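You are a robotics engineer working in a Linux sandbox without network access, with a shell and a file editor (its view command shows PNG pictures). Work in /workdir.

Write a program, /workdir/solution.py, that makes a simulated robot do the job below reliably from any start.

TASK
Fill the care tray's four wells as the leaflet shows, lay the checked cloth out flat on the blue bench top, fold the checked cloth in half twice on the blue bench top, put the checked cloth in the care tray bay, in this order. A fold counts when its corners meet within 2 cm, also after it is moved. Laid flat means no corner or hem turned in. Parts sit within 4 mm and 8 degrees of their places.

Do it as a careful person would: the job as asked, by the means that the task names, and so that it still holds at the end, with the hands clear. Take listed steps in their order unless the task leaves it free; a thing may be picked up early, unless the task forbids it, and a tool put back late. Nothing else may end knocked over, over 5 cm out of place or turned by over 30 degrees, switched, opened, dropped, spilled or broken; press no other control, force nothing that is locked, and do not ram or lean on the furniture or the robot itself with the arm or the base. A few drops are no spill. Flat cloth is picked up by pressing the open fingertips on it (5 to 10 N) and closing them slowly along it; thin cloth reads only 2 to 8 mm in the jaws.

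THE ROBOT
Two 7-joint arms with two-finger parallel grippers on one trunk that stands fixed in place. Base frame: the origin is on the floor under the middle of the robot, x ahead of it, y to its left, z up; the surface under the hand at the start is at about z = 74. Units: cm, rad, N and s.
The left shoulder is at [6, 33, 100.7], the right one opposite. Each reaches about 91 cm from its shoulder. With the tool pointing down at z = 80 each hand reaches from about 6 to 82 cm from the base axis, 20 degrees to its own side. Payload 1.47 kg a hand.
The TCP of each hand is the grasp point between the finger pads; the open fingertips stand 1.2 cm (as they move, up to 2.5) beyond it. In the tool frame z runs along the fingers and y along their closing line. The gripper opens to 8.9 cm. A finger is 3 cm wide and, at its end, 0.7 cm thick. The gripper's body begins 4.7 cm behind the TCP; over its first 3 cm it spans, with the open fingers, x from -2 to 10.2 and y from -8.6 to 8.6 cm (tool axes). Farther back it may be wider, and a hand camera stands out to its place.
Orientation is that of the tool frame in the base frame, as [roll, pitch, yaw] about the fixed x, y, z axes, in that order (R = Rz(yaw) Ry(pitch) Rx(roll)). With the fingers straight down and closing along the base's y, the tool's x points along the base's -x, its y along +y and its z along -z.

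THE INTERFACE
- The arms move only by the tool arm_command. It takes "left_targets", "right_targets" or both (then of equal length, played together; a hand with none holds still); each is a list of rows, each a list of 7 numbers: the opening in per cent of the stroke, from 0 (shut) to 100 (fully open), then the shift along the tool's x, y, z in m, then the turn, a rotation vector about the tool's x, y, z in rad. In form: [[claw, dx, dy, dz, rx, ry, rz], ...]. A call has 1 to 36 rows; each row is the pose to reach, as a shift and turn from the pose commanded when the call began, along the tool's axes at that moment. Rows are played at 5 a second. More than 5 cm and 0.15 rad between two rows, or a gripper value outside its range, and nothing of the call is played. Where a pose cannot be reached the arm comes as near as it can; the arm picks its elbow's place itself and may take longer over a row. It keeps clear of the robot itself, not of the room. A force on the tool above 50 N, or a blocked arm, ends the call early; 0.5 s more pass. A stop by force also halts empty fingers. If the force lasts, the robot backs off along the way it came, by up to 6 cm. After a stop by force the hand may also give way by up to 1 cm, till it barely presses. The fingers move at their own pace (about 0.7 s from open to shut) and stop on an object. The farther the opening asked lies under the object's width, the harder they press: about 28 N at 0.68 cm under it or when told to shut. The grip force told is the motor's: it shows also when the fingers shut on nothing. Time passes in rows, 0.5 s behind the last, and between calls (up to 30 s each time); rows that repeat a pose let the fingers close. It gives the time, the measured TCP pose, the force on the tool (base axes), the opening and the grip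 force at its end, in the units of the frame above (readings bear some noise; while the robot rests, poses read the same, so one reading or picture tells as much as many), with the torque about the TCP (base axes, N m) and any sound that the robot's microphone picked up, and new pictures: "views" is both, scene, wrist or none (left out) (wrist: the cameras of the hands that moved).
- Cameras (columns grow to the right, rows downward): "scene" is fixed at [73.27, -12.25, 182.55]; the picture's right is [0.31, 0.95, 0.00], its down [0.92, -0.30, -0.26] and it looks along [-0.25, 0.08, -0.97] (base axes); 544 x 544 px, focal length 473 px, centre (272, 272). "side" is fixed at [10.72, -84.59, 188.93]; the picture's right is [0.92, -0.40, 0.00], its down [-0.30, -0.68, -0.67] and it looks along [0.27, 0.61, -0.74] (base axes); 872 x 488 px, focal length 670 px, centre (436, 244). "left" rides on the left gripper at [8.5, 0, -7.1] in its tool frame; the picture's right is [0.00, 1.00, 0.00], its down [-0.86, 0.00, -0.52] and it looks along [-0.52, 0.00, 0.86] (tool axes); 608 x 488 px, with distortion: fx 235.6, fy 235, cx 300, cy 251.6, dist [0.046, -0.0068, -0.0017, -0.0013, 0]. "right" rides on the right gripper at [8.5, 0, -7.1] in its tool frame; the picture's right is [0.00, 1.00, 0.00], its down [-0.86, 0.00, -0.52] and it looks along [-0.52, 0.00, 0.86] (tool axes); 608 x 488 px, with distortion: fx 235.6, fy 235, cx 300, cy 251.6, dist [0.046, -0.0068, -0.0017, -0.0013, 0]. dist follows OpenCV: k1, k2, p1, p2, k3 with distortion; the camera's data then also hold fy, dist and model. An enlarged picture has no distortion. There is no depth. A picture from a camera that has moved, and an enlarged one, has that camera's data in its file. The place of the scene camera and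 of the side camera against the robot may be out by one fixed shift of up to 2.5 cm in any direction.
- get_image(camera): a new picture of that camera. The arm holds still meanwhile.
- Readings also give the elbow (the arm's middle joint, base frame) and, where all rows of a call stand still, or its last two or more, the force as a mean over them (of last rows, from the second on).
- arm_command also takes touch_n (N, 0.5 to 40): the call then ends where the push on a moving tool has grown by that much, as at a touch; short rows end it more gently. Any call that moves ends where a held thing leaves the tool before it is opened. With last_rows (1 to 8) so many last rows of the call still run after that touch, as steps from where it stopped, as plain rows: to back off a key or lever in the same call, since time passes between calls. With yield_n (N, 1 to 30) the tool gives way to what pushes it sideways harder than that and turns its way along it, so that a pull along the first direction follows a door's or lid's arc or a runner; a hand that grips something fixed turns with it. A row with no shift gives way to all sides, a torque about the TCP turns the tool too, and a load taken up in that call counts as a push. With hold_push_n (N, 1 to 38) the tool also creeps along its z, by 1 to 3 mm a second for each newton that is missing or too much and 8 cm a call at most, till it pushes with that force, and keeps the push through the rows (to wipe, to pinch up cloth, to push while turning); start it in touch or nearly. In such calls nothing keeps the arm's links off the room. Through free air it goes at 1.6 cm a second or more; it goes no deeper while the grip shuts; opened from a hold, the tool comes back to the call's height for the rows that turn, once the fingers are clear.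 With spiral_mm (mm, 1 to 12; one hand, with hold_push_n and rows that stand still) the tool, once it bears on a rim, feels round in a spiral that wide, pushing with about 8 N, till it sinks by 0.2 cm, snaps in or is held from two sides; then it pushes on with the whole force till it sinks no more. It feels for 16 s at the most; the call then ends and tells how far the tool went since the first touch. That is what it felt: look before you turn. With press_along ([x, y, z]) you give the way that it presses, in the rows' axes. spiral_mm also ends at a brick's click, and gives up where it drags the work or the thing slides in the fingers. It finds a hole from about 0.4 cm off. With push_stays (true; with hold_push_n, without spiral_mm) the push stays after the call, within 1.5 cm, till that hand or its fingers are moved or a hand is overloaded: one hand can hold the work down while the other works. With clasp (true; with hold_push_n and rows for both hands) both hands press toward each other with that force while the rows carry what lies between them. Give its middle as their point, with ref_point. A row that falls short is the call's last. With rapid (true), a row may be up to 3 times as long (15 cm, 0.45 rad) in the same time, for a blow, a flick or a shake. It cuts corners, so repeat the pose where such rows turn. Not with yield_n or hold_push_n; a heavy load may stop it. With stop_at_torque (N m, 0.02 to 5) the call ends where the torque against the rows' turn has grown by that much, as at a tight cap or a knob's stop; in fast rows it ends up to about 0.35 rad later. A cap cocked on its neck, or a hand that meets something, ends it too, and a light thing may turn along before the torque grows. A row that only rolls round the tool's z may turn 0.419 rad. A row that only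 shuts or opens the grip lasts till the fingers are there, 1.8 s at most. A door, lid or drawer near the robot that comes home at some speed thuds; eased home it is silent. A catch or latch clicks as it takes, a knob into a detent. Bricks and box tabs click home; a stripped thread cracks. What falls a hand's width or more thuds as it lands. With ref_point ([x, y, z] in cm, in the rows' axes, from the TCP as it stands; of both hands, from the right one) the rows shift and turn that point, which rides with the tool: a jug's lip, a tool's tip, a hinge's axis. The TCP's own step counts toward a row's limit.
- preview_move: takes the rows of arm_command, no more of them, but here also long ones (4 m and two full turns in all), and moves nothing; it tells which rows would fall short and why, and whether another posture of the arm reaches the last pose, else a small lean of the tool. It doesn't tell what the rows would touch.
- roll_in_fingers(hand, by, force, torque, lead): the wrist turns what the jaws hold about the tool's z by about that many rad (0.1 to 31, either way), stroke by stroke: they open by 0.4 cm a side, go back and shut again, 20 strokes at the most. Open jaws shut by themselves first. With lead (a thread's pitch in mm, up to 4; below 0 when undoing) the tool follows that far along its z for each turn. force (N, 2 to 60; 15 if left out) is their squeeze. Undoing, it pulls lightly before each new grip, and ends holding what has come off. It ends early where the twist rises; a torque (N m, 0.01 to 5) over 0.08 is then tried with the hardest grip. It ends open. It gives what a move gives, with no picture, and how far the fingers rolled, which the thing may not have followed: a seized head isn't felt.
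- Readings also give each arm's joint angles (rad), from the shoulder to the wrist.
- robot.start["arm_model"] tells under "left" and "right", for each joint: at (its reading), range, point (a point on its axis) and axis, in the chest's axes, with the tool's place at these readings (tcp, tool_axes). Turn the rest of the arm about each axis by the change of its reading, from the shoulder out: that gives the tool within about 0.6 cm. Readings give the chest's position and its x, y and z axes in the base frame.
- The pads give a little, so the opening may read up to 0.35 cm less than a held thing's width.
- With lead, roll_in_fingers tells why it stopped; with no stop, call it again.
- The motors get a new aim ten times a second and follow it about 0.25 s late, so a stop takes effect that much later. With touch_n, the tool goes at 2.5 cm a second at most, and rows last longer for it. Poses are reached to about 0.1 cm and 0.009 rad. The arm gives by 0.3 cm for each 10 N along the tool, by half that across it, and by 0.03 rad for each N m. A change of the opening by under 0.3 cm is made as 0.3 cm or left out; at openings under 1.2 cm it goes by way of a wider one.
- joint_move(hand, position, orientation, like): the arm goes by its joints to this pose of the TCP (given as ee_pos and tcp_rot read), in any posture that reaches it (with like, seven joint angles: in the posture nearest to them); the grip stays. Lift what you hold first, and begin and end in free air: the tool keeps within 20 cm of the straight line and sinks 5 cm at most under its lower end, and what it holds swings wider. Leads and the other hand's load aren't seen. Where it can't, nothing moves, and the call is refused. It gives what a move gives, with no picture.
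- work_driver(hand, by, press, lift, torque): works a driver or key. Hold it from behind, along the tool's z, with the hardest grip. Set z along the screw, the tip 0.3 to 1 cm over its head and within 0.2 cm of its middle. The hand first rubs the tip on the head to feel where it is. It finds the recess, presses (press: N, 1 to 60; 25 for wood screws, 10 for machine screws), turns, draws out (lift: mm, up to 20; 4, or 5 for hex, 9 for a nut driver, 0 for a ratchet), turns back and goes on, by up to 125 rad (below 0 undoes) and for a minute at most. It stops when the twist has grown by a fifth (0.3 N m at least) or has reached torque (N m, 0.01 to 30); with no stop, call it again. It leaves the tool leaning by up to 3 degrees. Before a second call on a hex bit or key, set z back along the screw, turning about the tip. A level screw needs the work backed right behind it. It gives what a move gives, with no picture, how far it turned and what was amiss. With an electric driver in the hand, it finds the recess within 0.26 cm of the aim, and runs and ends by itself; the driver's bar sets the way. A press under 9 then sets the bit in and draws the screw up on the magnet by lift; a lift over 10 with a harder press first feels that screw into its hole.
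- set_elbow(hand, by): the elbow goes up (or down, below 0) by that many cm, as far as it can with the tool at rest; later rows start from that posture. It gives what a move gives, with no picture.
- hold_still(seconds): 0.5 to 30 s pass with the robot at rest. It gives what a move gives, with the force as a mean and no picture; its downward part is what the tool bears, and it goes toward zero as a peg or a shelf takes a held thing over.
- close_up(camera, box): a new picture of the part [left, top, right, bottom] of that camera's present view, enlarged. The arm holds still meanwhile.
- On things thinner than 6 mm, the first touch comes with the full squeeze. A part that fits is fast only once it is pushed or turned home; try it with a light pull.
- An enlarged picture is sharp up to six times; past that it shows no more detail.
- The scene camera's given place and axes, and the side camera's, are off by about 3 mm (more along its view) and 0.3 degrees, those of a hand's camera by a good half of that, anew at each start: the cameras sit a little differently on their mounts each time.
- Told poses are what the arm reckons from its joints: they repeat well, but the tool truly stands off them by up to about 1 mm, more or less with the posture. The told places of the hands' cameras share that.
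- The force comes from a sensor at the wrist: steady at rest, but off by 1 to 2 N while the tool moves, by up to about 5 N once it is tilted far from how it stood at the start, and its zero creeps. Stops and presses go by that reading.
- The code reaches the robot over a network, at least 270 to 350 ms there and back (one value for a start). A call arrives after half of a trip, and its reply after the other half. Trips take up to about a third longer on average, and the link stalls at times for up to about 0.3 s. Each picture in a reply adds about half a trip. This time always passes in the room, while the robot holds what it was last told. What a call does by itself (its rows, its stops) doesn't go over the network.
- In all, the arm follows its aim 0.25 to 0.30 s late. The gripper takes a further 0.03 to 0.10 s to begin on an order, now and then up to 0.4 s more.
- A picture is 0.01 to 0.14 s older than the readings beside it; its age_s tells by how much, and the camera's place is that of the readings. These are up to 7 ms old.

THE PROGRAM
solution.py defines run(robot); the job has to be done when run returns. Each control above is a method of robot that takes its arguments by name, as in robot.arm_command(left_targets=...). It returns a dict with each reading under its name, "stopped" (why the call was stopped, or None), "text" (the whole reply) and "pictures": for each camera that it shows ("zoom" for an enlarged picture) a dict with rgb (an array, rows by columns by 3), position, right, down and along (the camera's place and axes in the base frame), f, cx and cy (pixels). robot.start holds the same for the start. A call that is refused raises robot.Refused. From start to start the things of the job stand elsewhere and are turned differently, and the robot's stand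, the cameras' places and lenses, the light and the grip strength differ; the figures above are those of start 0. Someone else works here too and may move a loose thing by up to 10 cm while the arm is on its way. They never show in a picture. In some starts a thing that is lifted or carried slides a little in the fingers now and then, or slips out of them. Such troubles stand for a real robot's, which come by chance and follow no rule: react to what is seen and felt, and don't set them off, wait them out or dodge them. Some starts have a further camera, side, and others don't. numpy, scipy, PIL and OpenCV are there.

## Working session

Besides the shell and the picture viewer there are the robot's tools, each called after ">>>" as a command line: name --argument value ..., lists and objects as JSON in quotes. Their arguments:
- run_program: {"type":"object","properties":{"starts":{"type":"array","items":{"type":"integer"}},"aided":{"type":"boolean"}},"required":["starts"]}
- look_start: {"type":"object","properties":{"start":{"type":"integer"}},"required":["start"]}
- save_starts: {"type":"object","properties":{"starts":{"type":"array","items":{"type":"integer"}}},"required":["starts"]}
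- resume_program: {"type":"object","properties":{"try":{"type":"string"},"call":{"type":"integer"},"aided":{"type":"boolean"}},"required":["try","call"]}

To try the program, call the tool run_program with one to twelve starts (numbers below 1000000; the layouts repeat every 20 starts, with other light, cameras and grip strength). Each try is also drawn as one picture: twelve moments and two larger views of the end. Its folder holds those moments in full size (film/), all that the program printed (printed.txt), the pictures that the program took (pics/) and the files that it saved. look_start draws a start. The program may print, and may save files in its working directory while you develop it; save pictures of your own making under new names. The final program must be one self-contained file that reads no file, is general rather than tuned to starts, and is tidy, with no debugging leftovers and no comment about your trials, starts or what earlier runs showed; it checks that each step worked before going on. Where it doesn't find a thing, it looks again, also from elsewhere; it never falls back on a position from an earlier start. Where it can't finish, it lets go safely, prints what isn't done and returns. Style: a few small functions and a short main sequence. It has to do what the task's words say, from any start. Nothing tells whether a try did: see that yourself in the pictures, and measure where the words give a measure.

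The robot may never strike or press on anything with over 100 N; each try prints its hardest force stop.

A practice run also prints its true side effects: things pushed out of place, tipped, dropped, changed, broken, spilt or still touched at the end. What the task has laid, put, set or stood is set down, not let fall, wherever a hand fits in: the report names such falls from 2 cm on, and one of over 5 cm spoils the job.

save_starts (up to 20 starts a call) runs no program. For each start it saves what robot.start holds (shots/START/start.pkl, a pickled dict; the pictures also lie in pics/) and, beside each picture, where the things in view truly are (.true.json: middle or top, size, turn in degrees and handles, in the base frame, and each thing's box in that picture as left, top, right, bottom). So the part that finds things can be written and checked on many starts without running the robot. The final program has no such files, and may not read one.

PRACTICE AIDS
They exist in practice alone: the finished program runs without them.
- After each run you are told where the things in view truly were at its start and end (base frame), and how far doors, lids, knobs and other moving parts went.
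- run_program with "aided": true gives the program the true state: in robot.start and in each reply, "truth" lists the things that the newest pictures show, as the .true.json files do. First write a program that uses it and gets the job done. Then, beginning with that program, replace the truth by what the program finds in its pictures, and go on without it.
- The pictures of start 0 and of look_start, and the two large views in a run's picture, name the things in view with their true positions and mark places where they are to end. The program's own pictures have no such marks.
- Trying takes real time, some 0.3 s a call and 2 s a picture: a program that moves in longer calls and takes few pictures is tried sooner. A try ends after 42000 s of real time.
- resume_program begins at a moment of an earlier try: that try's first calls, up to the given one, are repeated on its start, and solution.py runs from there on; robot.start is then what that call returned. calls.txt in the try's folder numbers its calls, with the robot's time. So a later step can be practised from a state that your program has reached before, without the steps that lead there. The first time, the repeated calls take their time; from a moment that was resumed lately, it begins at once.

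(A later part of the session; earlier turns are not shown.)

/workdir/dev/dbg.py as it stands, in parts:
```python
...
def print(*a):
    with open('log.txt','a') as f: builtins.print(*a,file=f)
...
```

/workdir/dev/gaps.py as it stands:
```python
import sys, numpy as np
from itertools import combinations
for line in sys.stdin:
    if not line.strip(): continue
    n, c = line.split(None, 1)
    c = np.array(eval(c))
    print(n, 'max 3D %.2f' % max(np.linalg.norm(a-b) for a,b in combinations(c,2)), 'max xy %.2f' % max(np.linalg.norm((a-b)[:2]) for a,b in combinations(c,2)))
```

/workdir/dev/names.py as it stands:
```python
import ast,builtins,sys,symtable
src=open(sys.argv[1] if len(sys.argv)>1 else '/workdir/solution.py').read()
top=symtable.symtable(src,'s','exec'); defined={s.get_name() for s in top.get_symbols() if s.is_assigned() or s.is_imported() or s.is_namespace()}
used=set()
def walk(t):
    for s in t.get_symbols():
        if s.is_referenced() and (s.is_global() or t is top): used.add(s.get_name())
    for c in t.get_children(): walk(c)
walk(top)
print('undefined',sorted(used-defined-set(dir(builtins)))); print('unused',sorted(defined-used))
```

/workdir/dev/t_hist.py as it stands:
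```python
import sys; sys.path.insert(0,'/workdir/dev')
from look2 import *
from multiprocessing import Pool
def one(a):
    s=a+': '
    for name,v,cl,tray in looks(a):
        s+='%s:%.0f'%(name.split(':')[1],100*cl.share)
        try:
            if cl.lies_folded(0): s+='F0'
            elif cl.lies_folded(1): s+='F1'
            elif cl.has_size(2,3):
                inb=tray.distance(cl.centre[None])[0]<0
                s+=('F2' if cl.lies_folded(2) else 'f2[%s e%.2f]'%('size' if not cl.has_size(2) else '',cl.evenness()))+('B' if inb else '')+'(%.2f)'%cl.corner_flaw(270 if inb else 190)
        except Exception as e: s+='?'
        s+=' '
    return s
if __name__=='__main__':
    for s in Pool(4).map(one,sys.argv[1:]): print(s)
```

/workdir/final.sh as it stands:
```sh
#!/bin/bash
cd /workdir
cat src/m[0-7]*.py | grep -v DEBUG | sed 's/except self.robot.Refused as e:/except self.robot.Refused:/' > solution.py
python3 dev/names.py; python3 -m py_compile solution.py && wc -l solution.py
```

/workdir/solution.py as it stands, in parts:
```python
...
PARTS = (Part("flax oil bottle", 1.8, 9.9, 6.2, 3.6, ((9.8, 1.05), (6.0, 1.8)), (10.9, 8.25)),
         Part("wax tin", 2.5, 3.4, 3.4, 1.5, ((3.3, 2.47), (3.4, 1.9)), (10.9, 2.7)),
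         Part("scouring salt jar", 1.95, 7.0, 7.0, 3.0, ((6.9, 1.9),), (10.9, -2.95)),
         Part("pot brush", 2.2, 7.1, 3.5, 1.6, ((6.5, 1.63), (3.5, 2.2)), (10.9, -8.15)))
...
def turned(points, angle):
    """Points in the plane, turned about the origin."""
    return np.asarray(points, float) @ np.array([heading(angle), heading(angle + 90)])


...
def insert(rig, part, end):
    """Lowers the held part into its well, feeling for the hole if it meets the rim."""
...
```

```bash
cd /workdir; cut -c1-230 $(ls -d runs/* | tail -1)/log.txt; ./final.sh; diff final_139.py solution.py
```

```text
LOOK call 2 t 405.3 area 94.4 true 0.94 [[30.3, -8.6, 74.1], [58.2, -7.0, 74.1], [62.5, 24.4, 74.1], [32.2, 22.9, 74.1]] sides [33.3 30.3 33.2 33.1] gaps [0.5 0.7 1.1 1.7] mism 30.3 46.1 blunt [-0.7 -0.4  0.2  1.5] even 0.40
   preview every row is in reach
  plan merit 1.4 [48.  9.] 180 {'right': [[33.0, -6.0, 270.0], [72.0, -5.0, 270.0], [34.0, -10.0, 270.0]], 'left': [[33.0, 21.0, 90.0], [72.0, 23.0, 90.0], [34.0, 28.0, 90.0]]}
width 37.40018248114417
   pinch right [33.1, -6.0, 0.2, -89.7, 0.0, -0.2, 0.3] F [0.6, 0.6, 0.5] open 0.23 ff 24.2 q [0.3, 0.2, 0.5, 2.6, -0.2, 0.4, 2.5]
   pinch left [33.1, 21.3, 0.3, 89.9, 0.0, -0.2, 0.0] F [-0.3, -0.8, 1.3] open 0.23 ff 23.7 q [-0.8, -0.4, 1.4, 2.8, 0.8, 0.5, 1.4]
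   after 2.5 True right [71.5, -4.6, 36.0, -90.1, 0.0, 21.0, 9.0] F [0.2, -0.5, -0.4] open 0.23 ff 23.9 q [0.2, 0.6, 0.3, 1.0, -0.2, 1.2, 2.1]
   after 2.5 True left [71.3, 22.7, 36.1, 89.9, 0.0, 13.8, -2.2] F [0.3, -0.7, 0.1] open 0.21 ff 23.8 q [-0.3, 0.7, 1.0, 0.9, -0.6, 1.5, 2.0]
    right [71.5, -4.6, 36.0, -90.1, 0.0, 21.0, 9.0] F [0.2, -0.5, -0.4] open 0.23 ff 23.9 q [0.2, 0.6, 0.3, 1.0, -0.2, 1.2, 2.1]
    left [71.3, 22.7, 36.1, 89.9, 0.0, 13.8, -2.2] F [0.3, -0.7, 0.1] open 0.21 ff 23.8 q [-0.3, 0.7, 1.0, 0.9, -0.6, 1.5, 2.0]
   after 2 True right [34.6, -4.8, 0.3, -90.2, 0.0, 0.2, -0.1] F [0.0, 0.3, 0.2] open 0.23 ff 23.6 q [0.4, 0.2, 0.4, 2.5, -0.2, 0.5, 2.5]
   after 2 True left [34.6, 22.6, 0.4, 90.2, 0.0, -0.0, 0.1] F [0.0, 0.0, 3.9] open 0.21 ff 23.7 q [-0.8, -0.2, 1.3, 2.8, 0.6, 0.5, 1.5]
   after 2 True right [34.6, -4.7, 8.3, -90.2, 45.0, 0.2, -0.1] F [0.0, -0.1, -0.1] open 4.03 ff 0.1 q [0.4, -0.0, 0.4, 2.5, 0.0, 0.7, 2.3]
   after 2 True left [34.6, 22.6, 8.3, 90.2, 45.0, -0.1, 0.1] F [0.2, -0.5, 0.2] open 4.0 ff 0.2 q [-0.6, -0.6, 1.0, 2.7, 0.6, 0.9, 1.4]
undefined []
unused ['HIGH', 'run']
1621 solution.py
16a17
> CRAMPED = 41.5       # with more reach to spare than this, the forearm comes too near the shoulder
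110a112,116
> def inward_lean(hand, s):
>     """The lean of the fingers that keeps the wrist away from the shoulder at a spot close to it."""
>     return -2.2 * max(reach_left(hand, s)[0] - CRAMPED, 0) * heading(bearing(hand, s))
> 
> 
1074c1080
<         margins.append(0.6 * (41.5 - reach_left(hand, course[-1], middles)) + 1.5)
---
>         margins.append(0.6 * (CRAMPED - reach_left(hand, course[-1], middles)) + 1.5)
1217c1223,1224
<     """Pinches the cloth, lifts it and lays it down. True if all went as planned."""
---
>     """Pinches the cloth, lifts it and lays it down. The hands move apart only while they feel for its pull.
>     True if all went as planned."""
1230c1237,1240
<     if done and all(length(way[TAUT] - way[ACROSS]) > 0.2 for way in ways.values()):
---
>     if not done:
>         for way in ways.values():
>             way[TAUT:, :2] += way[ACROSS, :2] - way[TAUT, :2]
>     elif all(length(way[TAUT] - way[ACROSS]) > 0.2 for way in ways.values()):
1319a1330
>             way[:, 5:] = inward_lean(hand, way[-1])
```

```bash
cd /workdir; cp solution.py final_142.py; cp -r src src_142
```

```text
(no output)
```

>>> run_program --starts '[224,225,226,227,228,229,231,238,240,241]'

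```text
start 224: the program ran to its end; ended at 692 s after 281 calls; force stops 0; side effects: none; picture: runs/142_start224/film.png
truly, at the start (base frame, cm): flax oil bottle middle [72.5, -37.0, 78.9], turned 89.0 degrees; wax tin middle [75.0, -29.1, 75.7], turned 40.0 degrees; scouring salt jar middle [75.0, -15.7, 77.5], turned -99.0 degrees; pot brush middle [58.3, 4.4, 77.5], turned -80.0 degrees; checked cloth middle [55.7, 42.4, 75.8], its own corners [[52.4, 47.2, 74.1], [45.4, 43.4, 75.5], [62.3, 42.5, 74.1], [67.7, 47.9, 74.4]], 25% lying open; blue bench top top [68.0, 10.0, 74.0], turned -90.0 degrees; care tray bay top [48.5, -23.0, 74.6], turned -90.0 degrees; pizza box lid flap middle [55.0, -94.5, 74.1], turned to 0.0 degrees (shut 90.0, open 0.0)
truly, at the end (base frame, cm): flax oil bottle middle [62.4, -14.8, 80.3], turned 92.0 degrees; wax tin middle [62.5, -20.3, 77.1], turned 86.0 degrees; scouring salt jar middle [62.4, -26.0, 78.9], turned -108.0 degrees; pot brush middle [62.4, -31.0, 78.9], turned -76.0 degrees; checked cloth middle [48.2, -22.6, 75.0], its own corners [[56.1, -14.3, 75.2], [55.8, -14.0, 75.0], [55.7, -14.1, 74.9], [55.7, -14.6, 74.7]], 26% lying open; blue bench top top [68.0, 10.0, 74.0], turned -90.0 degrees; care tray bay top [48.5, -23.0, 74.6], turned -90.0 degrees; care tray middle [51.6, -23.0, 75.4], turned -90.0 degrees
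truly, parts that move: pizza box lid flap turns from 90 (shut) to 0 (open) degrees: 0 at the start, 0 to 0 on the way, 0 at the end
Done: the wells are filled and the folded cloth lies in the bay.

start 225: the program ran to its end; ended at 558 s after 229 calls; force stops 0; side effects: none; picture: runs/142_start225/film.png
truly, at the start (base frame, cm): flax oil bottle middle [76.1, -35.3, 78.9], turned -162.0 degrees; wax tin middle [69.3, -23.1, 75.7], turned -96.0 degrees; scouring salt jar middle [61.2, -20.7, 77.5], turned -159.0 degrees; pot brush middle [75.3, -47.6, 77.5], turned -82.0 degrees; checked cloth middle [62.7, 27.3, 75.7], its own corners [[57.9, 33.8, 74.1], [50.0, 25.6, 74.9], [71.4, 27.6, 74.1], [69.3, 39.1, 74.1]], 31% lying open; blue bench top top [68.0, -10.0, 74.0], turned -90.0 degrees; care tray bay top [48.5, -43.0, 74.6], turned -90.0 degrees; care tray middle [51.6, -43.0, 75.4], turned -90.0 degrees
truly, at the end (base frame, cm): flax oil bottle middle [62.4, -34.7, 80.3], turned -120.0 degrees; wax tin middle [62.5, -40.4, 77.1], turned -126.0 degrees; scouring salt jar middle [62.5, -45.9, 78.9], turned -111.0 degrees; pot brush middle [62.5, -51.1, 78.9], turned -41.0 degrees; checked cloth middle [48.3, -42.5, 75.0], its own corners [[55.8, -34.1, 75.1], [55.8, -34.5, 74.9], [56.2, -34.4, 75.5], [55.8, -34.3, 75.3]], 26% lying open; blue bench top top [68.0, -10.0, 74.0], turned -90.0 degrees; care tray bay top [48.5, -43.0, 74.6], turned -90.0 degrees; care tray middle [51.6, -43.0, 75.4], turned -90.0 degrees
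Done: the wells are filled and the folded cloth lies in the bay.

start 226: the program ran to its end; ended at 1137 s after 454 calls; force stops 0; side effects: none; picture: runs/142_start226/film.png
truly, at the start (base frame, cm): flax oil bottle middle [63.5, -37.0, 78.9], turned -154.0 degrees; wax tin middle [52.9, -11.5, 75.7], turned -103.0 degrees; scouring salt jar middle [65.8, -28.6, 77.5], turned -156.0 degrees; pot brush middle [60.6, -2.4, 77.5], turned -149.0 degrees; checked cloth middle [50.9, 31.3, 75.4], its own corners [[45.5, 31.2, 74.1], [42.0, 23.6, 74.7], [55.5, 34.8, 74.1], [51.1, 44.0, 74.1]], 30% lying open; blue bench top top [58.0, 0.0, 74.0], turned -90.0 degrees; care tray bay top [38.5, -33.0, 74.6], turned -90.0 degrees; care tray middle [41.6, -33.0, 75.4], turned -90.0 degrees
truly, at the end (base frame, cm): flax oil bottle middle [52.4, -24.7, 80.3], turned -150.0 degrees; wax tin middle [52.5, -30.3, 77.1], turned -157.0 degrees; scouring salt jar middle [52.4, -35.9, 78.9], turned -111.0 degrees; pot brush middle [52.4, -41.2, 78.9], turned -149.0 degrees; checked cloth middle [37.8, -32.7, 75.0], its own corners [[29.9, -24.3, 76.0], [30.3, -24.8, 74.7], [31.0, -24.2, 74.9], [30.0, -24.4, 75.7]], 26% lying open; blue bench top top [58.0, 0.0, 74.0], turned -90.0 degrees; care tray bay top [38.5, -33.0, 74.6], turned -90.0 degrees; care tray middle [41.6, -33.0, 75.4], turned -90.0 degrees
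Done: the wells are filled and the folded cloth lies in the bay.

start 227: the program ran to its end; ended at 1463 s after 569 calls; force stops 0; side effects: none; picture: runs/142_start227/film.png
truly, at the start (base frame, cm): flax oil bottle middle [65.0, -30.2, 78.9], turned -162.0 degrees; wax tin middle [63.6, -40.9, 75.7], turned 57.0 degrees; scouring salt jar middle [52.6, -4.7, 77.5], turned -157.0 degrees; pot brush middle [49.8, -15.9, 77.5], turned -45.0 degrees; checked cloth middle [51.6, 28.5, 75.7], its own corners [[46.4, 29.5, 74.1], [41.1, 23.2, 75.3], [57.6, 31.5, 74.1], [52.1, 39.7, 74.1]], 27% lying open; blue bench top top [58.0, 0.0, 74.0], turned -90.0 degrees; care tray bay top [38.5, -33.0, 74.6], turned -90.0 degrees; care tray middle [41.6, -33.0, 75.4], turned -90.0 degrees; leaflet middle [79.2, -27.6, 87.3], turned -88.0 degrees
truly, at the end (base frame, cm): flax oil bottle middle [52.5, -24.7, 80.3], turned -104.0 degrees; wax tin middle [52.5, -30.2, 77.1], turned 115.0 degrees; scouring salt jar middle [52.5, -35.9, 78.9], turned -158.0 degrees; pot brush middle [52.4, -41.4, 78.9], turned 153.0 degrees; checked cloth middle [37.7, -32.7, 75.0], its own corners [[30.1, -24.2, 74.8], [30.6, -24.7, 74.7], [29.7, -24.8, 76.2], [29.8, -24.8, 74.9]], 26% lying open; blue bench top top [58.0, 0.0, 74.0], turned -90.0 degrees; care tray bay top [38.5, -33.0, 74.6], turned -90.0 degrees; care tray middle [41.6, -33.0, 75.4], turned -90.0 degrees
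Done: the wells are filled and the folded cloth lies in the bay.

start 228: the program ran to its end; ended at 4180 s after 1605 calls; force stops 0; side effects: none; picture: runs/142_start228/film.png
truly, at the start (base frame, cm): flax oil bottle middle [76.1, -24.0, 78.9], turned 114.0 degrees; wax tin middle [75.5, -46.4, 75.7], turned 88.0 degrees; scouring salt jar middle [76.5, -32.6, 77.5], turned 84.0 degrees; pot brush middle [61.5, -3.1, 77.5], turned 11.0 degrees; checked cloth middle [58.5, 41.4, 75.8], its own corners [[53.7, 42.2, 74.1], [49.6, 36.0, 75.1], [64.9, 45.5, 74.1], [60.3, 53.4, 74.1]], 26% lying open; blue bench top top [73.0, 0.0, 74.0], turned -90.0 degrees; care tray bay top [53.5, -33.0, 74.6], turned -90.0 degrees
truly, at the end (base frame, cm): flax oil bottle middle [64.9, -23.1, 80.3], turned 30.0 degrees; wax tin middle [65.4, -28.6, 77.1], turned 176.0 degrees; scouring salt jar middle [66.0, -34.2, 78.9], turned 151.0 degrees; pot brush middle [66.6, -39.4, 78.9], turned 19.0 degrees; checked cloth middle [51.7, -32.1, 75.1], its own corners [[59.0, -23.1, 74.9], [58.7, -23.6, 75.7], [58.5, -23.4, 74.7], [57.8, -23.0, 75.2]], 26% lying open; blue bench top top [73.0, 0.0, 74.0], turned -90.0 degrees; care tray bay top [51.9, -32.9, 74.6], turned -84.0 degrees; care tray middle [54.9, -32.6, 75.4], turned -84.0 degrees
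Done: the wells are filled and the folded cloth lies in the bay.

start 229: the program ran to its end; ended at 620 s after 249 calls; force stops 0; side effects: none; picture: runs/142_start229/film.png
truly, at the start (base frame, cm): flax oil bottle middle [70.5, -28.9, 78.9], turned -106.0 degrees; wax tin middle [72.2, -10.5, 75.7], turned -6.0 degrees; scouring salt jar middle [61.4, -11.1, 77.5], turned -177.0 degrees; pot brush middle [69.2, -43.8, 77.5], turned 105.0 degrees; checked cloth middle [55.7, 36.2, 75.7], its own corners [[48.5, 40.3, 74.1], [44.8, 31.4, 75.0], [59.8, 41.4, 77.7], [57.6, 47.1, 74.1]], 23% lying open; blue bench top top [68.0, 5.0, 74.0], turned -90.0 degrees; care tray bay top [48.5, -28.0, 74.6], turned -90.0 degrees
truly, at the end (base frame, cm): flax oil bottle middle [62.4, -19.8, 80.3], turned -40.0 degrees; wax tin middle [62.5, -25.1, 77.1], turned 135.0 degrees; scouring salt jar middle [62.4, -30.8, 78.9], turned 42.0 degrees; pot brush middle [62.5, -36.0, 78.9], turned 104.0 degrees; checked cloth middle [48.7, -27.7, 75.0], its own corners [[57.3, -20.3, 75.0], [56.7, -20.2, 74.7], [56.7, -19.7, 74.8], [57.0, -19.8, 75.0]], 27% lying open; blue bench top top [68.0, 5.0, 74.0], turned -90.0 degrees; care tray bay top [48.5, -28.0, 74.6], turned -90.0 degrees; care tray middle [51.6, -28.0, 75.4], turned -90.0 degrees
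Done: the wells are filled and the folded cloth lies in the bay.

start 231: the program ran to its end; ended at 533 s after 231 calls; force stops 0; side effects: none; picture: runs/142_start231/film.png
truly, at the start (base frame, cm): flax oil bottle middle [58.4, -43.7, 78.9], turned -39.0 degrees; wax tin middle [50.7, -7.1, 75.7], turned 80.0 degrees; scouring salt jar middle [59.1, -36.5, 77.5], turned -49.0 degrees; pot brush middle [57.6, -21.6, 77.5], turned 89.0 degrees; checked cloth middle [41.1, 31.4, 75.7], its own corners [[36.4, 34.2, 74.1], [30.5, 27.9, 74.7], [46.6, 33.7, 75.7], [49.1, 41.2, 74.4]], 26% lying open; blue bench top top [53.0, 0.0, 74.0], turned -90.0 degrees; care tray bay top [33.5, -33.0, 74.6], turned -90.0 degrees; care tray middle [36.6, -33.0, 75.4], turned -90.0 degrees; leaflet middle [75.5, -29.0, 87.3], turned -90.0 degrees
truly, at the end (base frame, cm): flax oil bottle middle [47.5, -24.7, 80.3], turned -37.0 degrees; wax tin middle [47.4, -30.3, 77.1], turned 70.0 degrees; scouring salt jar middle [47.5, -35.9, 78.9], turned -46.0 degrees; pot brush middle [47.4, -41.1, 78.9], turned 76.0 degrees; checked cloth middle [33.4, -32.8, 75.0], its own corners [[26.5, -24.1, 75.0], [25.5, -24.2, 75.1], [25.3, -24.5, 75.2], [26.3, -24.6, 74.7]], 26% lying open; blue bench top top [53.0, 0.0, 74.0], turned -90.0 degrees; care tray bay top [33.5, -33.0, 74.6], turned -90.0 degrees; care tray middle [36.6, -33.0, 75.4], turned -90.0 degrees; leaflet middle [75.5, -29.0, 87.3], turned -90.0 degrees
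Done: the wells are filled and the folded cloth lies in the bay.

start 238: the program ran to its end; ended at 1439 s after 576 calls; force stops 0; side effects: none; picture: runs/142_start238/film.png
truly, at the start (base frame, cm): flax oil bottle middle [55.9, -57.5, 78.9], turned 161.0 degrees; wax tin middle [53.2, -23.2, 75.7], turned 21.0 degrees; scouring salt jar middle [59.1, -49.4, 77.5], turned -178.0 degrees; pot brush middle [61.5, -9.0, 77.5], turned -175.0 degrees; checked cloth middle [41.7, 27.5, 75.8], its own corners [[38.5, 32.4, 74.1], [30.9, 29.7, 75.2], [48.1, 27.5, 74.9], [52.6, 33.6, 74.1]], 25% lying open; blue bench top top [53.0, -10.0, 74.0], turned -90.0 degrees; care tray bay top [33.5, -43.0, 74.6], turned -90.0 degrees; care tray middle [36.6, -43.0, 75.4], turned -90.0 degrees
truly, at the end (base frame, cm): flax oil bottle middle [47.4, -34.7, 80.3], turned 151.0 degrees; wax tin middle [47.5, -40.3, 77.1], turned -22.0 degrees; scouring salt jar middle [47.5, -45.8, 78.9], turned 179.0 degrees; pot brush middle [47.5, -51.1, 78.9], turned -178.0 degrees; checked cloth middle [33.2, -42.5, 75.0], its own corners [[25.1, -34.1, 75.2], [26.3, -33.9, 75.0], [26.1, -33.9, 74.8], [26.2, -34.3, 74.7]], 26% lying open; blue bench top top [53.0, -10.0, 74.0], turned -90.0 degrees; care tray bay top [33.5, -43.0, 74.6], turned -90.0 degrees; care tray middle [36.6, -43.0, 75.4], turned -90.0 degrees; leaflet middle [75.7, -46.7, 87.3], turned -90.0 degrees
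Done: the wells are filled and the folded cloth lies in the bay.

start 240: the program ran to its end; ended at 1696 s after 674 calls; force stops 0; side effects: none; picture: runs/142_start240/film.png
truly, at the start (base frame, cm): flax oil bottle middle [57.7, -36.8, 78.9], turned -12.0 degrees; wax tin middle [56.4, -3.4, 75.7], turned 177.0 degrees; scouring salt jar middle [47.9, -3.6, 77.5], turned -53.0 degrees; pot brush middle [53.1, -12.7, 77.5], turned 180.0 degrees; checked cloth middle [46.1, 40.6, 75.6], its own corners [[41.1, 45.5, 74.1], [33.6, 39.7, 74.9], [54.0, 40.8, 74.1], [52.5, 50.4, 74.1]], 29% lying open; blue bench top top [53.0, 5.0, 74.0], turned -90.0 degrees; care tray bay top [33.5, -28.0, 74.6], turned -90.0 degrees; care tray middle [36.6, -28.0, 75.4], turned -90.0 degrees; leaflet middle [75.8, -27.3, 87.3], turned -89.0 degrees
truly, at the end (base frame, cm): flax oil bottle middle [47.6, -20.4, 80.3], turned -7.0 degrees; wax tin middle [47.6, -25.9, 77.1], turned 47.0 degrees; scouring salt jar middle [47.4, -31.4, 78.9], turned -59.0 degrees; pot brush middle [47.3, -36.9, 78.9], turned 67.0 degrees; checked cloth middle [33.9, -28.0, 75.0], its own corners [[42.5, -20.6, 74.8], [42.6, -20.8, 74.9], [43.1, -21.5, 75.2], [42.6, -21.2, 74.7]], 26% lying open; blue bench top top [53.0, 5.0, 74.0], turned -90.0 degrees; care tray bay top [33.6, -28.3, 74.6], turned -91.0 degrees; care tray middle [36.7, -28.3, 75.4], turned -91.0 degrees; leaflet middle [75.8, -27.3, 87.3], turned -89.0 degrees
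Done: the wells are filled and the folded cloth lies in the bay.

start 241: the program ran to its end; ended at 668 s after 291 calls; force stops 0; side effects: none; picture: runs/142_start241/film.png
truly, at the start (base frame, cm): flax oil bottle middle [58.6, -4.9, 78.9], turned -87.0 degrees; wax tin middle [47.1, -9.7, 75.7], turned -107.0 degrees; scouring salt jar middle [55.4, -44.1, 77.5], turned 109.0 degrees; pot brush middle [59.6, -28.4, 77.5], turned 105.0 degrees; checked cloth middle [46.2, 34.8, 75.7], its own corners [[42.7, 39.3, 74.1], [34.9, 35.6, 74.7], [52.8, 34.6, 74.7], [55.0, 43.1, 74.1]], 28% lying open; blue bench top top [53.0, 5.0, 74.0], turned -90.0 degrees; care tray bay top [33.5, -28.0, 74.6], turned -90.0 degrees; care tray middle [36.6, -28.0, 75.4], turned -90.0 degrees; leaflet middle [75.9, -28.8, 87.3], turned -90.0 degrees
truly, at the end (base frame, cm): flax oil bottle middle [47.5, -19.6, 80.3], turned -85.0 degrees; wax tin middle [47.5, -25.1, 77.1], turned 124.0 degrees; scouring salt jar middle [47.5, -30.9, 78.9], turned 111.0 degrees; pot brush middle [47.5, -36.2, 78.9], turned 110.0 degrees; checked cloth middle [33.1, -28.6, 75.0], its own corners [[40.7, -20.2, 75.4], [40.5, -20.6, 75.7], [41.3, -20.7, 74.7], [40.8, -20.4, 74.8]], 26% lying open; blue bench top top [53.0, 5.0, 74.0], turned -90.0 degrees; care tray bay top [33.5, -28.0, 74.6], turned -90.0 degrees; care tray middle [36.6, -28.0, 75.4], turned -90.0 degrees; leaflet middle [75.9, -28.8, 87.3], turned -90.0 degrees
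Done: the wells are filled and the folded cloth lies in the bay.
```

```bash
cd /workdir; cmp solution.py final_142.py && cmp solution.py runs/142_start224/solution.py && echo same; python3 dev/gaps.py <<'E'
224 [[56.1, -14.3, 75.2], [55.8, -14.0, 75.0], [55.7, -14.1, 74.9], [55.7, -14.6, 74.7]]
225 [[55.8, -34.1, 75.1], [55.8, -34.5, 74.9], [56.2, -34.4, 75.5], [55.8, -34.3, 75.3]]
226 [[29.9, -24.3, 76.0], [30.3, -24.8, 74.7], [31.0, -24.2, 74.9], [30.0, -24.4, 75.7]]
227 [[30.1, -24.2, 74.8], [30.6, -24.7, 74.7], [29.7, -24.8, 76.2], [29.8, -24.8, 74.9]]
228 [[59.0, -23.1, 74.9], [58.7, -23.6, 75.7], [58.5, -23.4, 74.7], [57.8, -23.0, 75.2]]
229 [[57.3, -20.3, 75.0], [56.7, -20.2, 74.7], [56.7, -19.7, 74.8], [57.0, -19.8, 75.0]]
231 [[26.5, -24.1, 75.0], [25.5, -24.2, 75.1], [25.3, -24.5, 75.2], [26.3, -24.6, 74.7]]
238 [[25.1, -34.1, 75.2], [26.3, -33.9, 75.0], [26.1, -33.9, 74.8], [26.2, -34.3, 74.7]]
240 [[42.5, -20.6, 74.8], [42.6, -20.8, 74.9], [43.1, -21.5, 75.2], [42.6, -21.2, 74.7]]
241 [[40.7, -20.2, 75.4], [40.5, -20.6, 75.7], [41.3, -20.7, 74.7], [40.8, -20.4, 74.8]]
E
python3 - <<'E'
import numpy as np,sys
sys.path.insert(0,'.')
from final_142 import turned,PARTS
D={224:((51.6,-23),0,[(62.4,-14.8),(62.5,-20.3),(62.4,-26.0),(62.4,-31.0)]),
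225:((51.6,-43),0,[(62.4,-34.7),(62.5,-40.4),(62.5,-45.9),(62.5,-51.1)]),
226:((41.6,-33),0,[(52.4,-24.7),(52.5,-30.3),(52.4,-35.9),(52.4,-41.2)]),
227:((41.6,-33),0,[(52.5,-24.7),(52.5,-30.2),(52.5,-35.9),(52.4,-41.4)]),
228:((54.9,-32.6),6,[(64.9,-23.1),(65.4,-28.6),(66.0,-34.2),(66.6,-39.4)]),
229:((51.6,-28),0,[(62.4,-19.8),(62.5,-25.1),(62.4,-30.8),(62.5,-36.0)]),
231:((36.6,-33),0,[(47.5,-24.7),(47.4,-30.3),(47.5,-35.9),(47.4,-41.1)]),
238:((36.6,-43),0,[(47.4,-34.7),(47.5,-40.3),(47.5,-45.8),(47.5,-51.1)]),
240:((36.7,-28.3),-1,[(47.6,-20.4),(47.6,-25.9),(47.4,-31.4),(47.3,-36.9)]),
241:((36.6,-28),0,[(47.5,-19.6),(47.5,-25.1),(47.5,-30.9),(47.5,-36.2)])}
for n,(c,t,p) in D.items(): print(n,np.linalg.norm(c+turned([q.well for q in PARTS],t)-p,axis=1).round(2))
E
grep -n -i -E "debug|open\(|pickle|truth|start [0-9]" solution.py; timeout 280 python3 dev/t_hist.py 142_228 142_240 142_238 142_227 142_226 142_224 142_225 142_229 142_231 142_241 | tee view/h142.txt
```

```text
same
224 max 3D 0.71 max xy 0.61
225 max 3D 0.73 max xy 0.50
226 max 3D 1.56 max xy 1.10
227 max 3D 1.75 max xy 0.91
228 max 3D 1.24 max xy 1.20
229 max 3D 0.87 max xy 0.85
231 max 3D 1.28 max xy 1.26
238 max 3D 1.23 max xy 1.22
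240 max 3D 1.15 max xy 1.08
241 max 3D 1.28 max xy 0.81
224 [0.11 0.   0.11 0.18]
225 [0.11 0.1  0.05 0.05]
226 [0.11 0.   0.11 0.11]
227 [0.05 0.1  0.05 0.27]
228 [0.16 0.18 0.2  0.17]
229 [0.11 0.2  0.18 0.15]
231 [0.05 0.1  0.05 0.11]
238 [0.11 0.   0.15 0.05]
240 [0.21 0.12 0.15 0.3 ]
241 [0.15 0.2  0.05 0.05]
142_228: 93:27f2[size e0.16](1.07) 96:27f2[size e0.13](0.78) 117:30 122:30 144:53 165:88 178:99 190:100 217:97 229:100F0 241:101F0 243:90 264:52F1 288:34 290:34 310:33 312:33 329:32 348:23 353:24 374:65 393:83 412:89 424:95 435:95 453:85 472:36 491:49 510:43 529:43 531:43 551:36 569:49 571:49 590:94 601:99F0 613:100F0 615:87 634:52F1 657:37 659:37 678:97 689:98 700:101F0 702:91 722:52F1 745:33 747:33 765:38 767:38 786:52 804:55 823:92 834:101 845:101 874:99 885:101 896:101 911:95 922:101F0 924:88 937:102F0 939:88 946:100 964:85 980:86 998:86 1010:88 1021:88 1037:36 1039:35 1058:66 1076:38 1094:41 1097:41 1115:39 1117:39 1135:44 1137:44 1156:32 1174:37 1176:37 1194:34 1196:34 1215:41 1217:41 1235:35 1253:43 1255:43 1274:47 1276:47 1294:53 1296:53 1314:56 1316:55 1334:93 1345:98 1356:99 1384:96 1395:100 1407:99 1428:97 1439:100 1450:99 1467:93 1479:100F0 1490:100F0 1492:88 1511:52F1 1533:35 1535:35 1552:80 1571:93 1582:101F0 1593:101F0 1595:88 1608:101F0 1610:88 1629:52F1 1651:27F2(0.53) 1653:27F2(0.44) 1668:26F2B(0.51) 
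142_240: 94:29 96:29 118:33 120:33 142:65 162:67 183:72 204:90 216:99 228:99 254:85 273:95 285:100 297:100 322:91 334:99 352:93 364:100 375:101 401:87 412:97 424:100 442:88 453:98 471:88 489:85 508:78 527:44 545:63 547:62 566:96 578:99 589:100 618:97 635:93 647:101F0 658:102F0 660:96 680:52F1 701:26F2(0.14) 703:27F2(0.11) 718:26F2B(0.15) 
142_238: 93:26 99:26 123:32 125:33 147:69 167:96 180:101 192:100 215:99 227:101 239:102F0 241:92 262:52F1 286:32f2[size e0.21](1.47) 288:32 309:32 311:33 330:49 332:49 352:80 371:75 390:82 407:81 425:80 445:41 464:82 482:96 493:101F0 505:101F0 507:96 527:102F0 529:96 538:101F0 540:96 560:101F0 580:51F1 602:27F2(0.88) 604:27F2(0.63) 618:26F2B(0.26) 
142_227: 94:28 116:40 138:74 159:97 171:100F0 184:101F0 186:97 207:52F1 231:26F2(0.73) 233:27F2(0.79) 235:26F2(0.74) 255:51 257:51 273:19f2[size e0.15](3.11) 275:18 296:37 298:37 319:31 321:32 340:34 342:33 360:58 379:91 391:98F0 402:99F0 404:95 425:51F1 449:26f2[ e0.28](1.25) 451:26f2[ e0.28](1.29) 470:29 489:57 508:83 526:96 538:99F0 549:100F0 551:96 571:51F1 595:27F2(0.29) 597:27F2(0.47) 611:26F2B(0.18) 
142_226: 94:32 115:38 137:51 139:51 158:85 178:96 191:102F0 203:102F0 205:95 226:52F1 245:50 247:50 267:48F1 269:49F1 289:33 308:41 310:40 330:40 332:40 351:62 370:89 382:101 393:102 408:99 420:102F0 431:103F0 433:95 453:52F1 475:27F2(0.48) 477:27F2(0.41) 492:26F2B(0.28) 
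142_224: 116:27 119:26 139:37 145:37 166:48 168:48 189:91 201:98 220:94 232:102F0 244:103F0 246:96 267:53F1 290:27F2(0.27) 292:27F2(0.31) 308:26F2B(0.31) 
142_225: 93:32 95:32 117:43 139:52 141:52 162:95 174:101F0 187:101F0 189:89 210:53F1 233:27F2(0.33) 235:28F2(0.12) 252:29f2[size e0.41]B(0.62) 
142_229: 97:24f2[size e0.05](0.71) 119:39 121:41 143:57 145:56 167:88 186:93 198:101F0 210:101F0 213:94 234:51F1 257:26F2(0.29) 259:27F2(0.26) 275:26F2B(0.29) 
142_231: 92:27 98:27 122:52 143:75 164:99F0 177:102F0 189:103F0 191:96 212:53F1 236:28F2(0.27) 238:28F2(0.29) 253:27F2B(0.32) 
142_241: 93:29 114:32 116:32 139:46 141:46 163:51 165:50 184:94 196:98 208:100 231:94 243:100 255:101F0 257:95 278:52F1 300:26F2(0.32) 303:26F2(0.43) 318:26F2B(0.37) 
```

View /workdir/runs/142_start228/film.png

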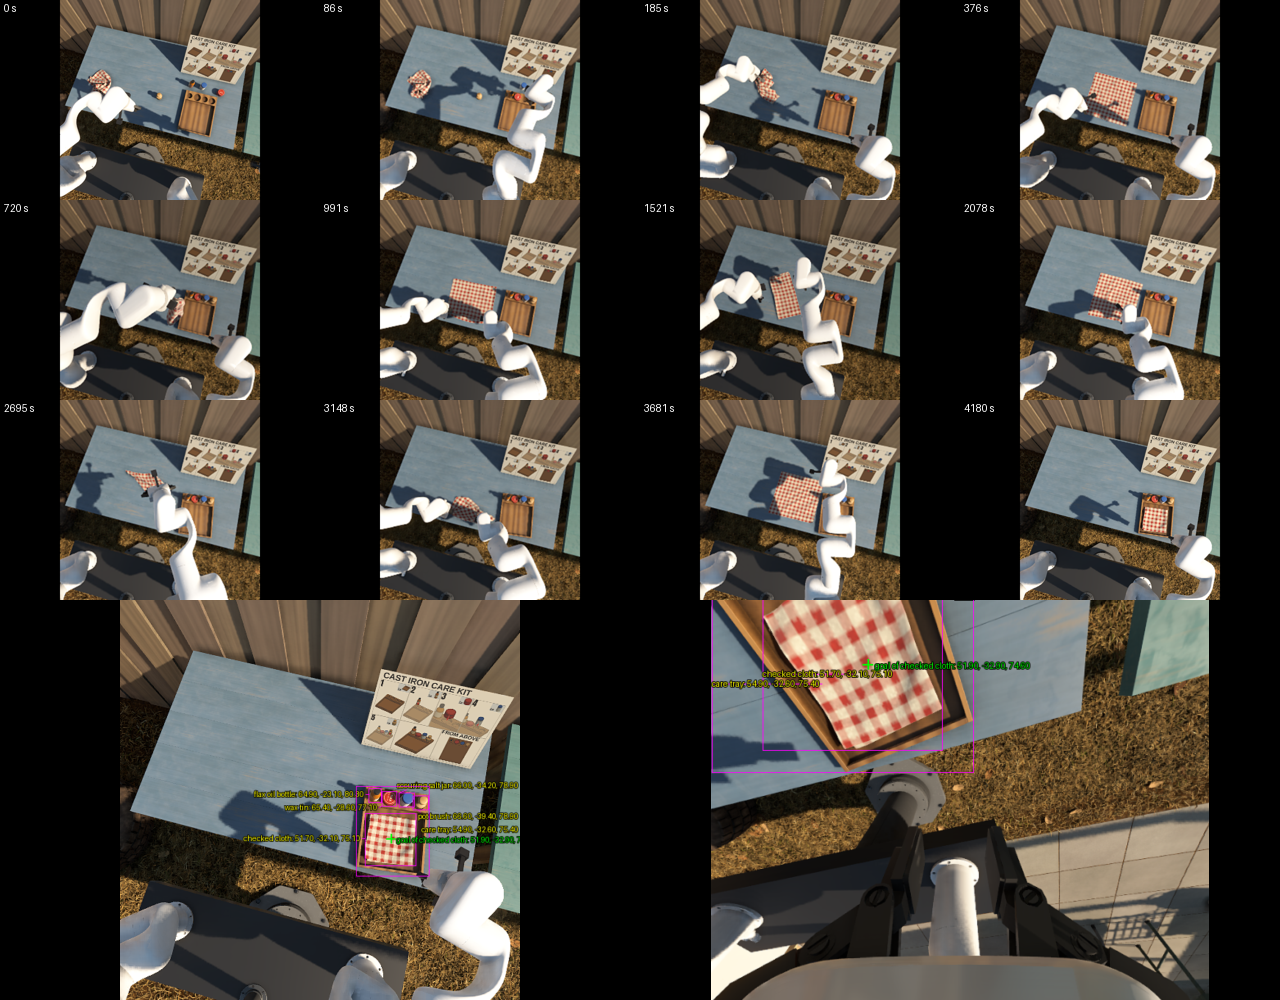

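```bash
cd /workdir; timeout 200 python3 dev/look2.py 8 230 142_224:244,267,290,308 142_225:187,210,233,252 142_226:431,453,475,492 142_227:549,571,595,611 142_228:1608,1629,1651,1668 142_229:210,234,257,275 142_231:189,212,236,253 142_238:560,580,602,618 142_240:658,680,701,718 142_241:255,278,300,318
```

```text
244 103; 267 53; 290 27; 308 26; 187 101; 210 53; 233 27; 252 29; 431 103; 453 52; 475 27; 492 26; 549 100; 571 51; 595 27; 611 26; 1608 101; 1629 52; 1651 27; 1668 26; 210 101; 234 51; 257 26; 275 26; 189 103; 212 53; 236 28; 253 27; 560 101; 580 51; 602 27; 618 26; 658 102; 680 52; 701 26; 718 26; 255 101; 278 52; 300 26; 318 26; 
```

View /workdir/view/a.png

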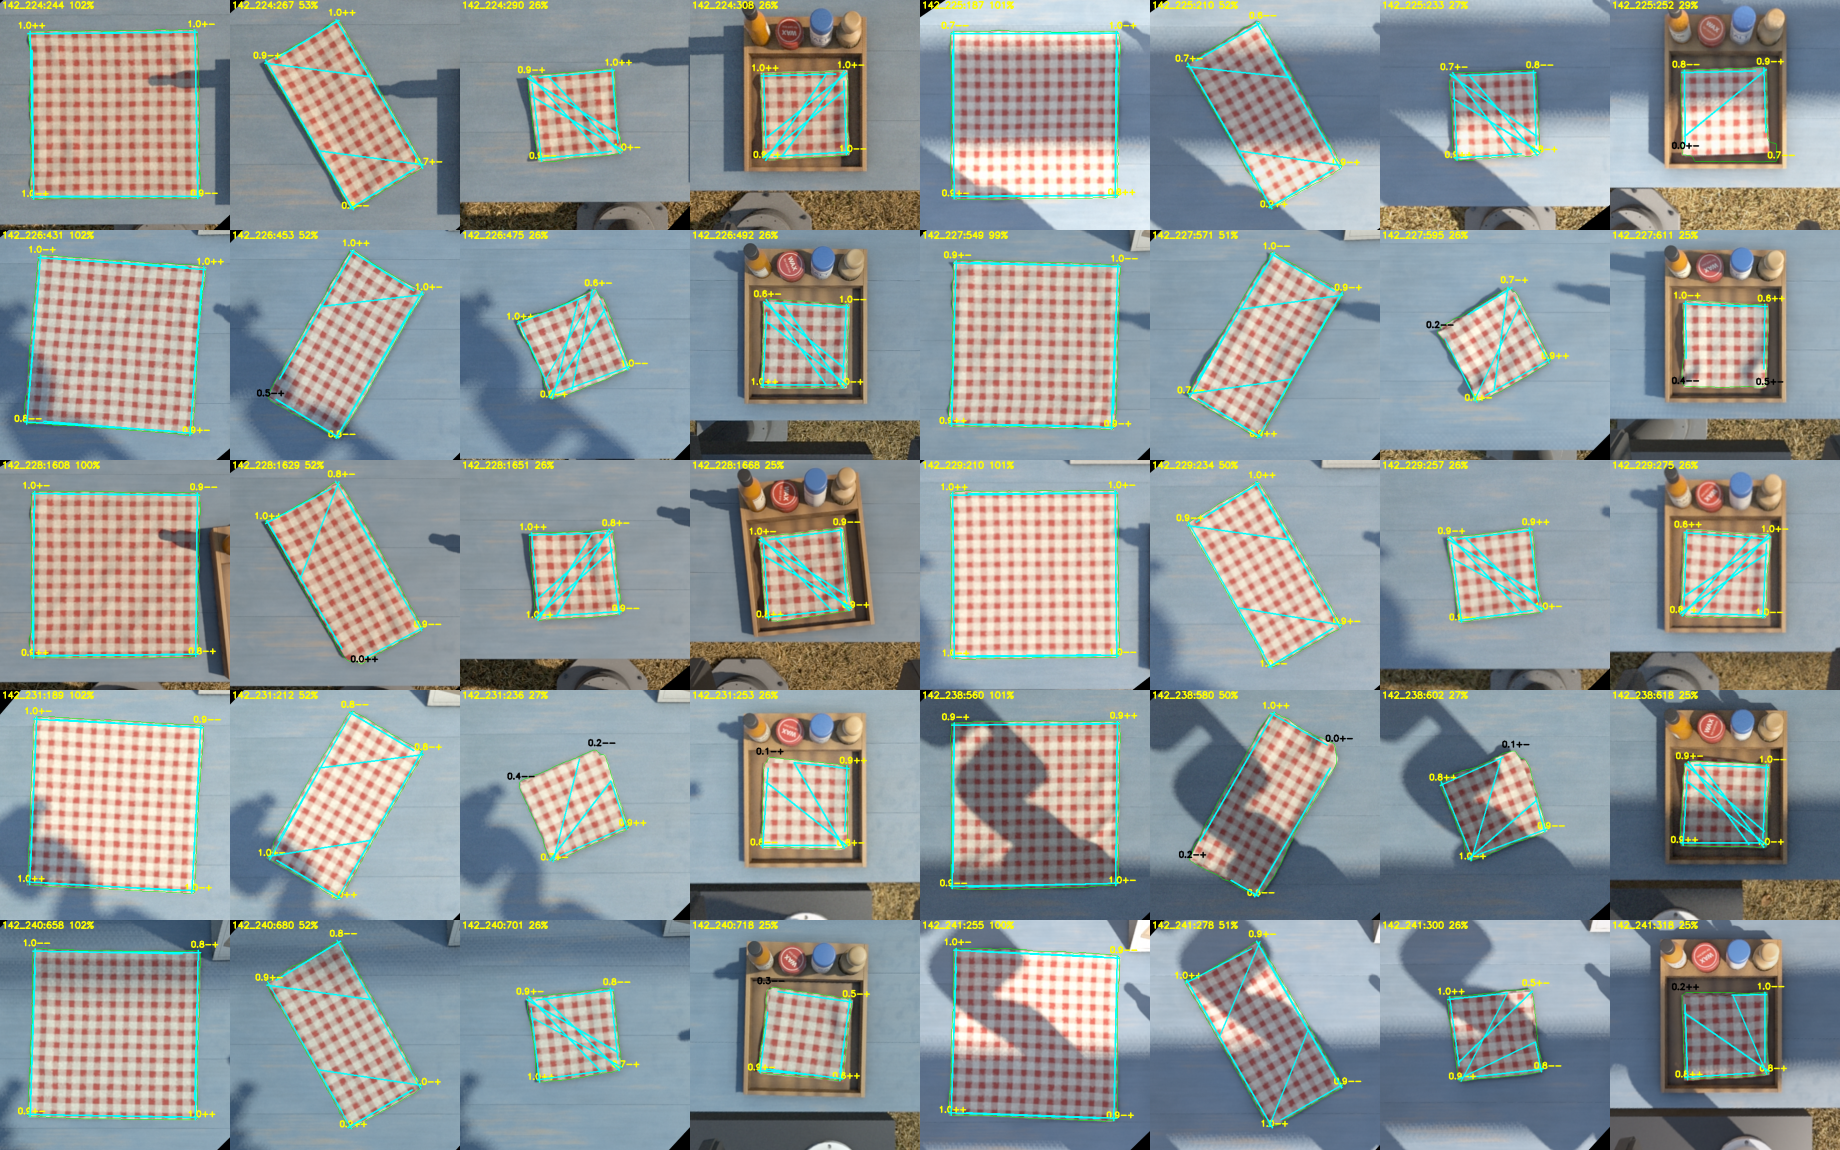

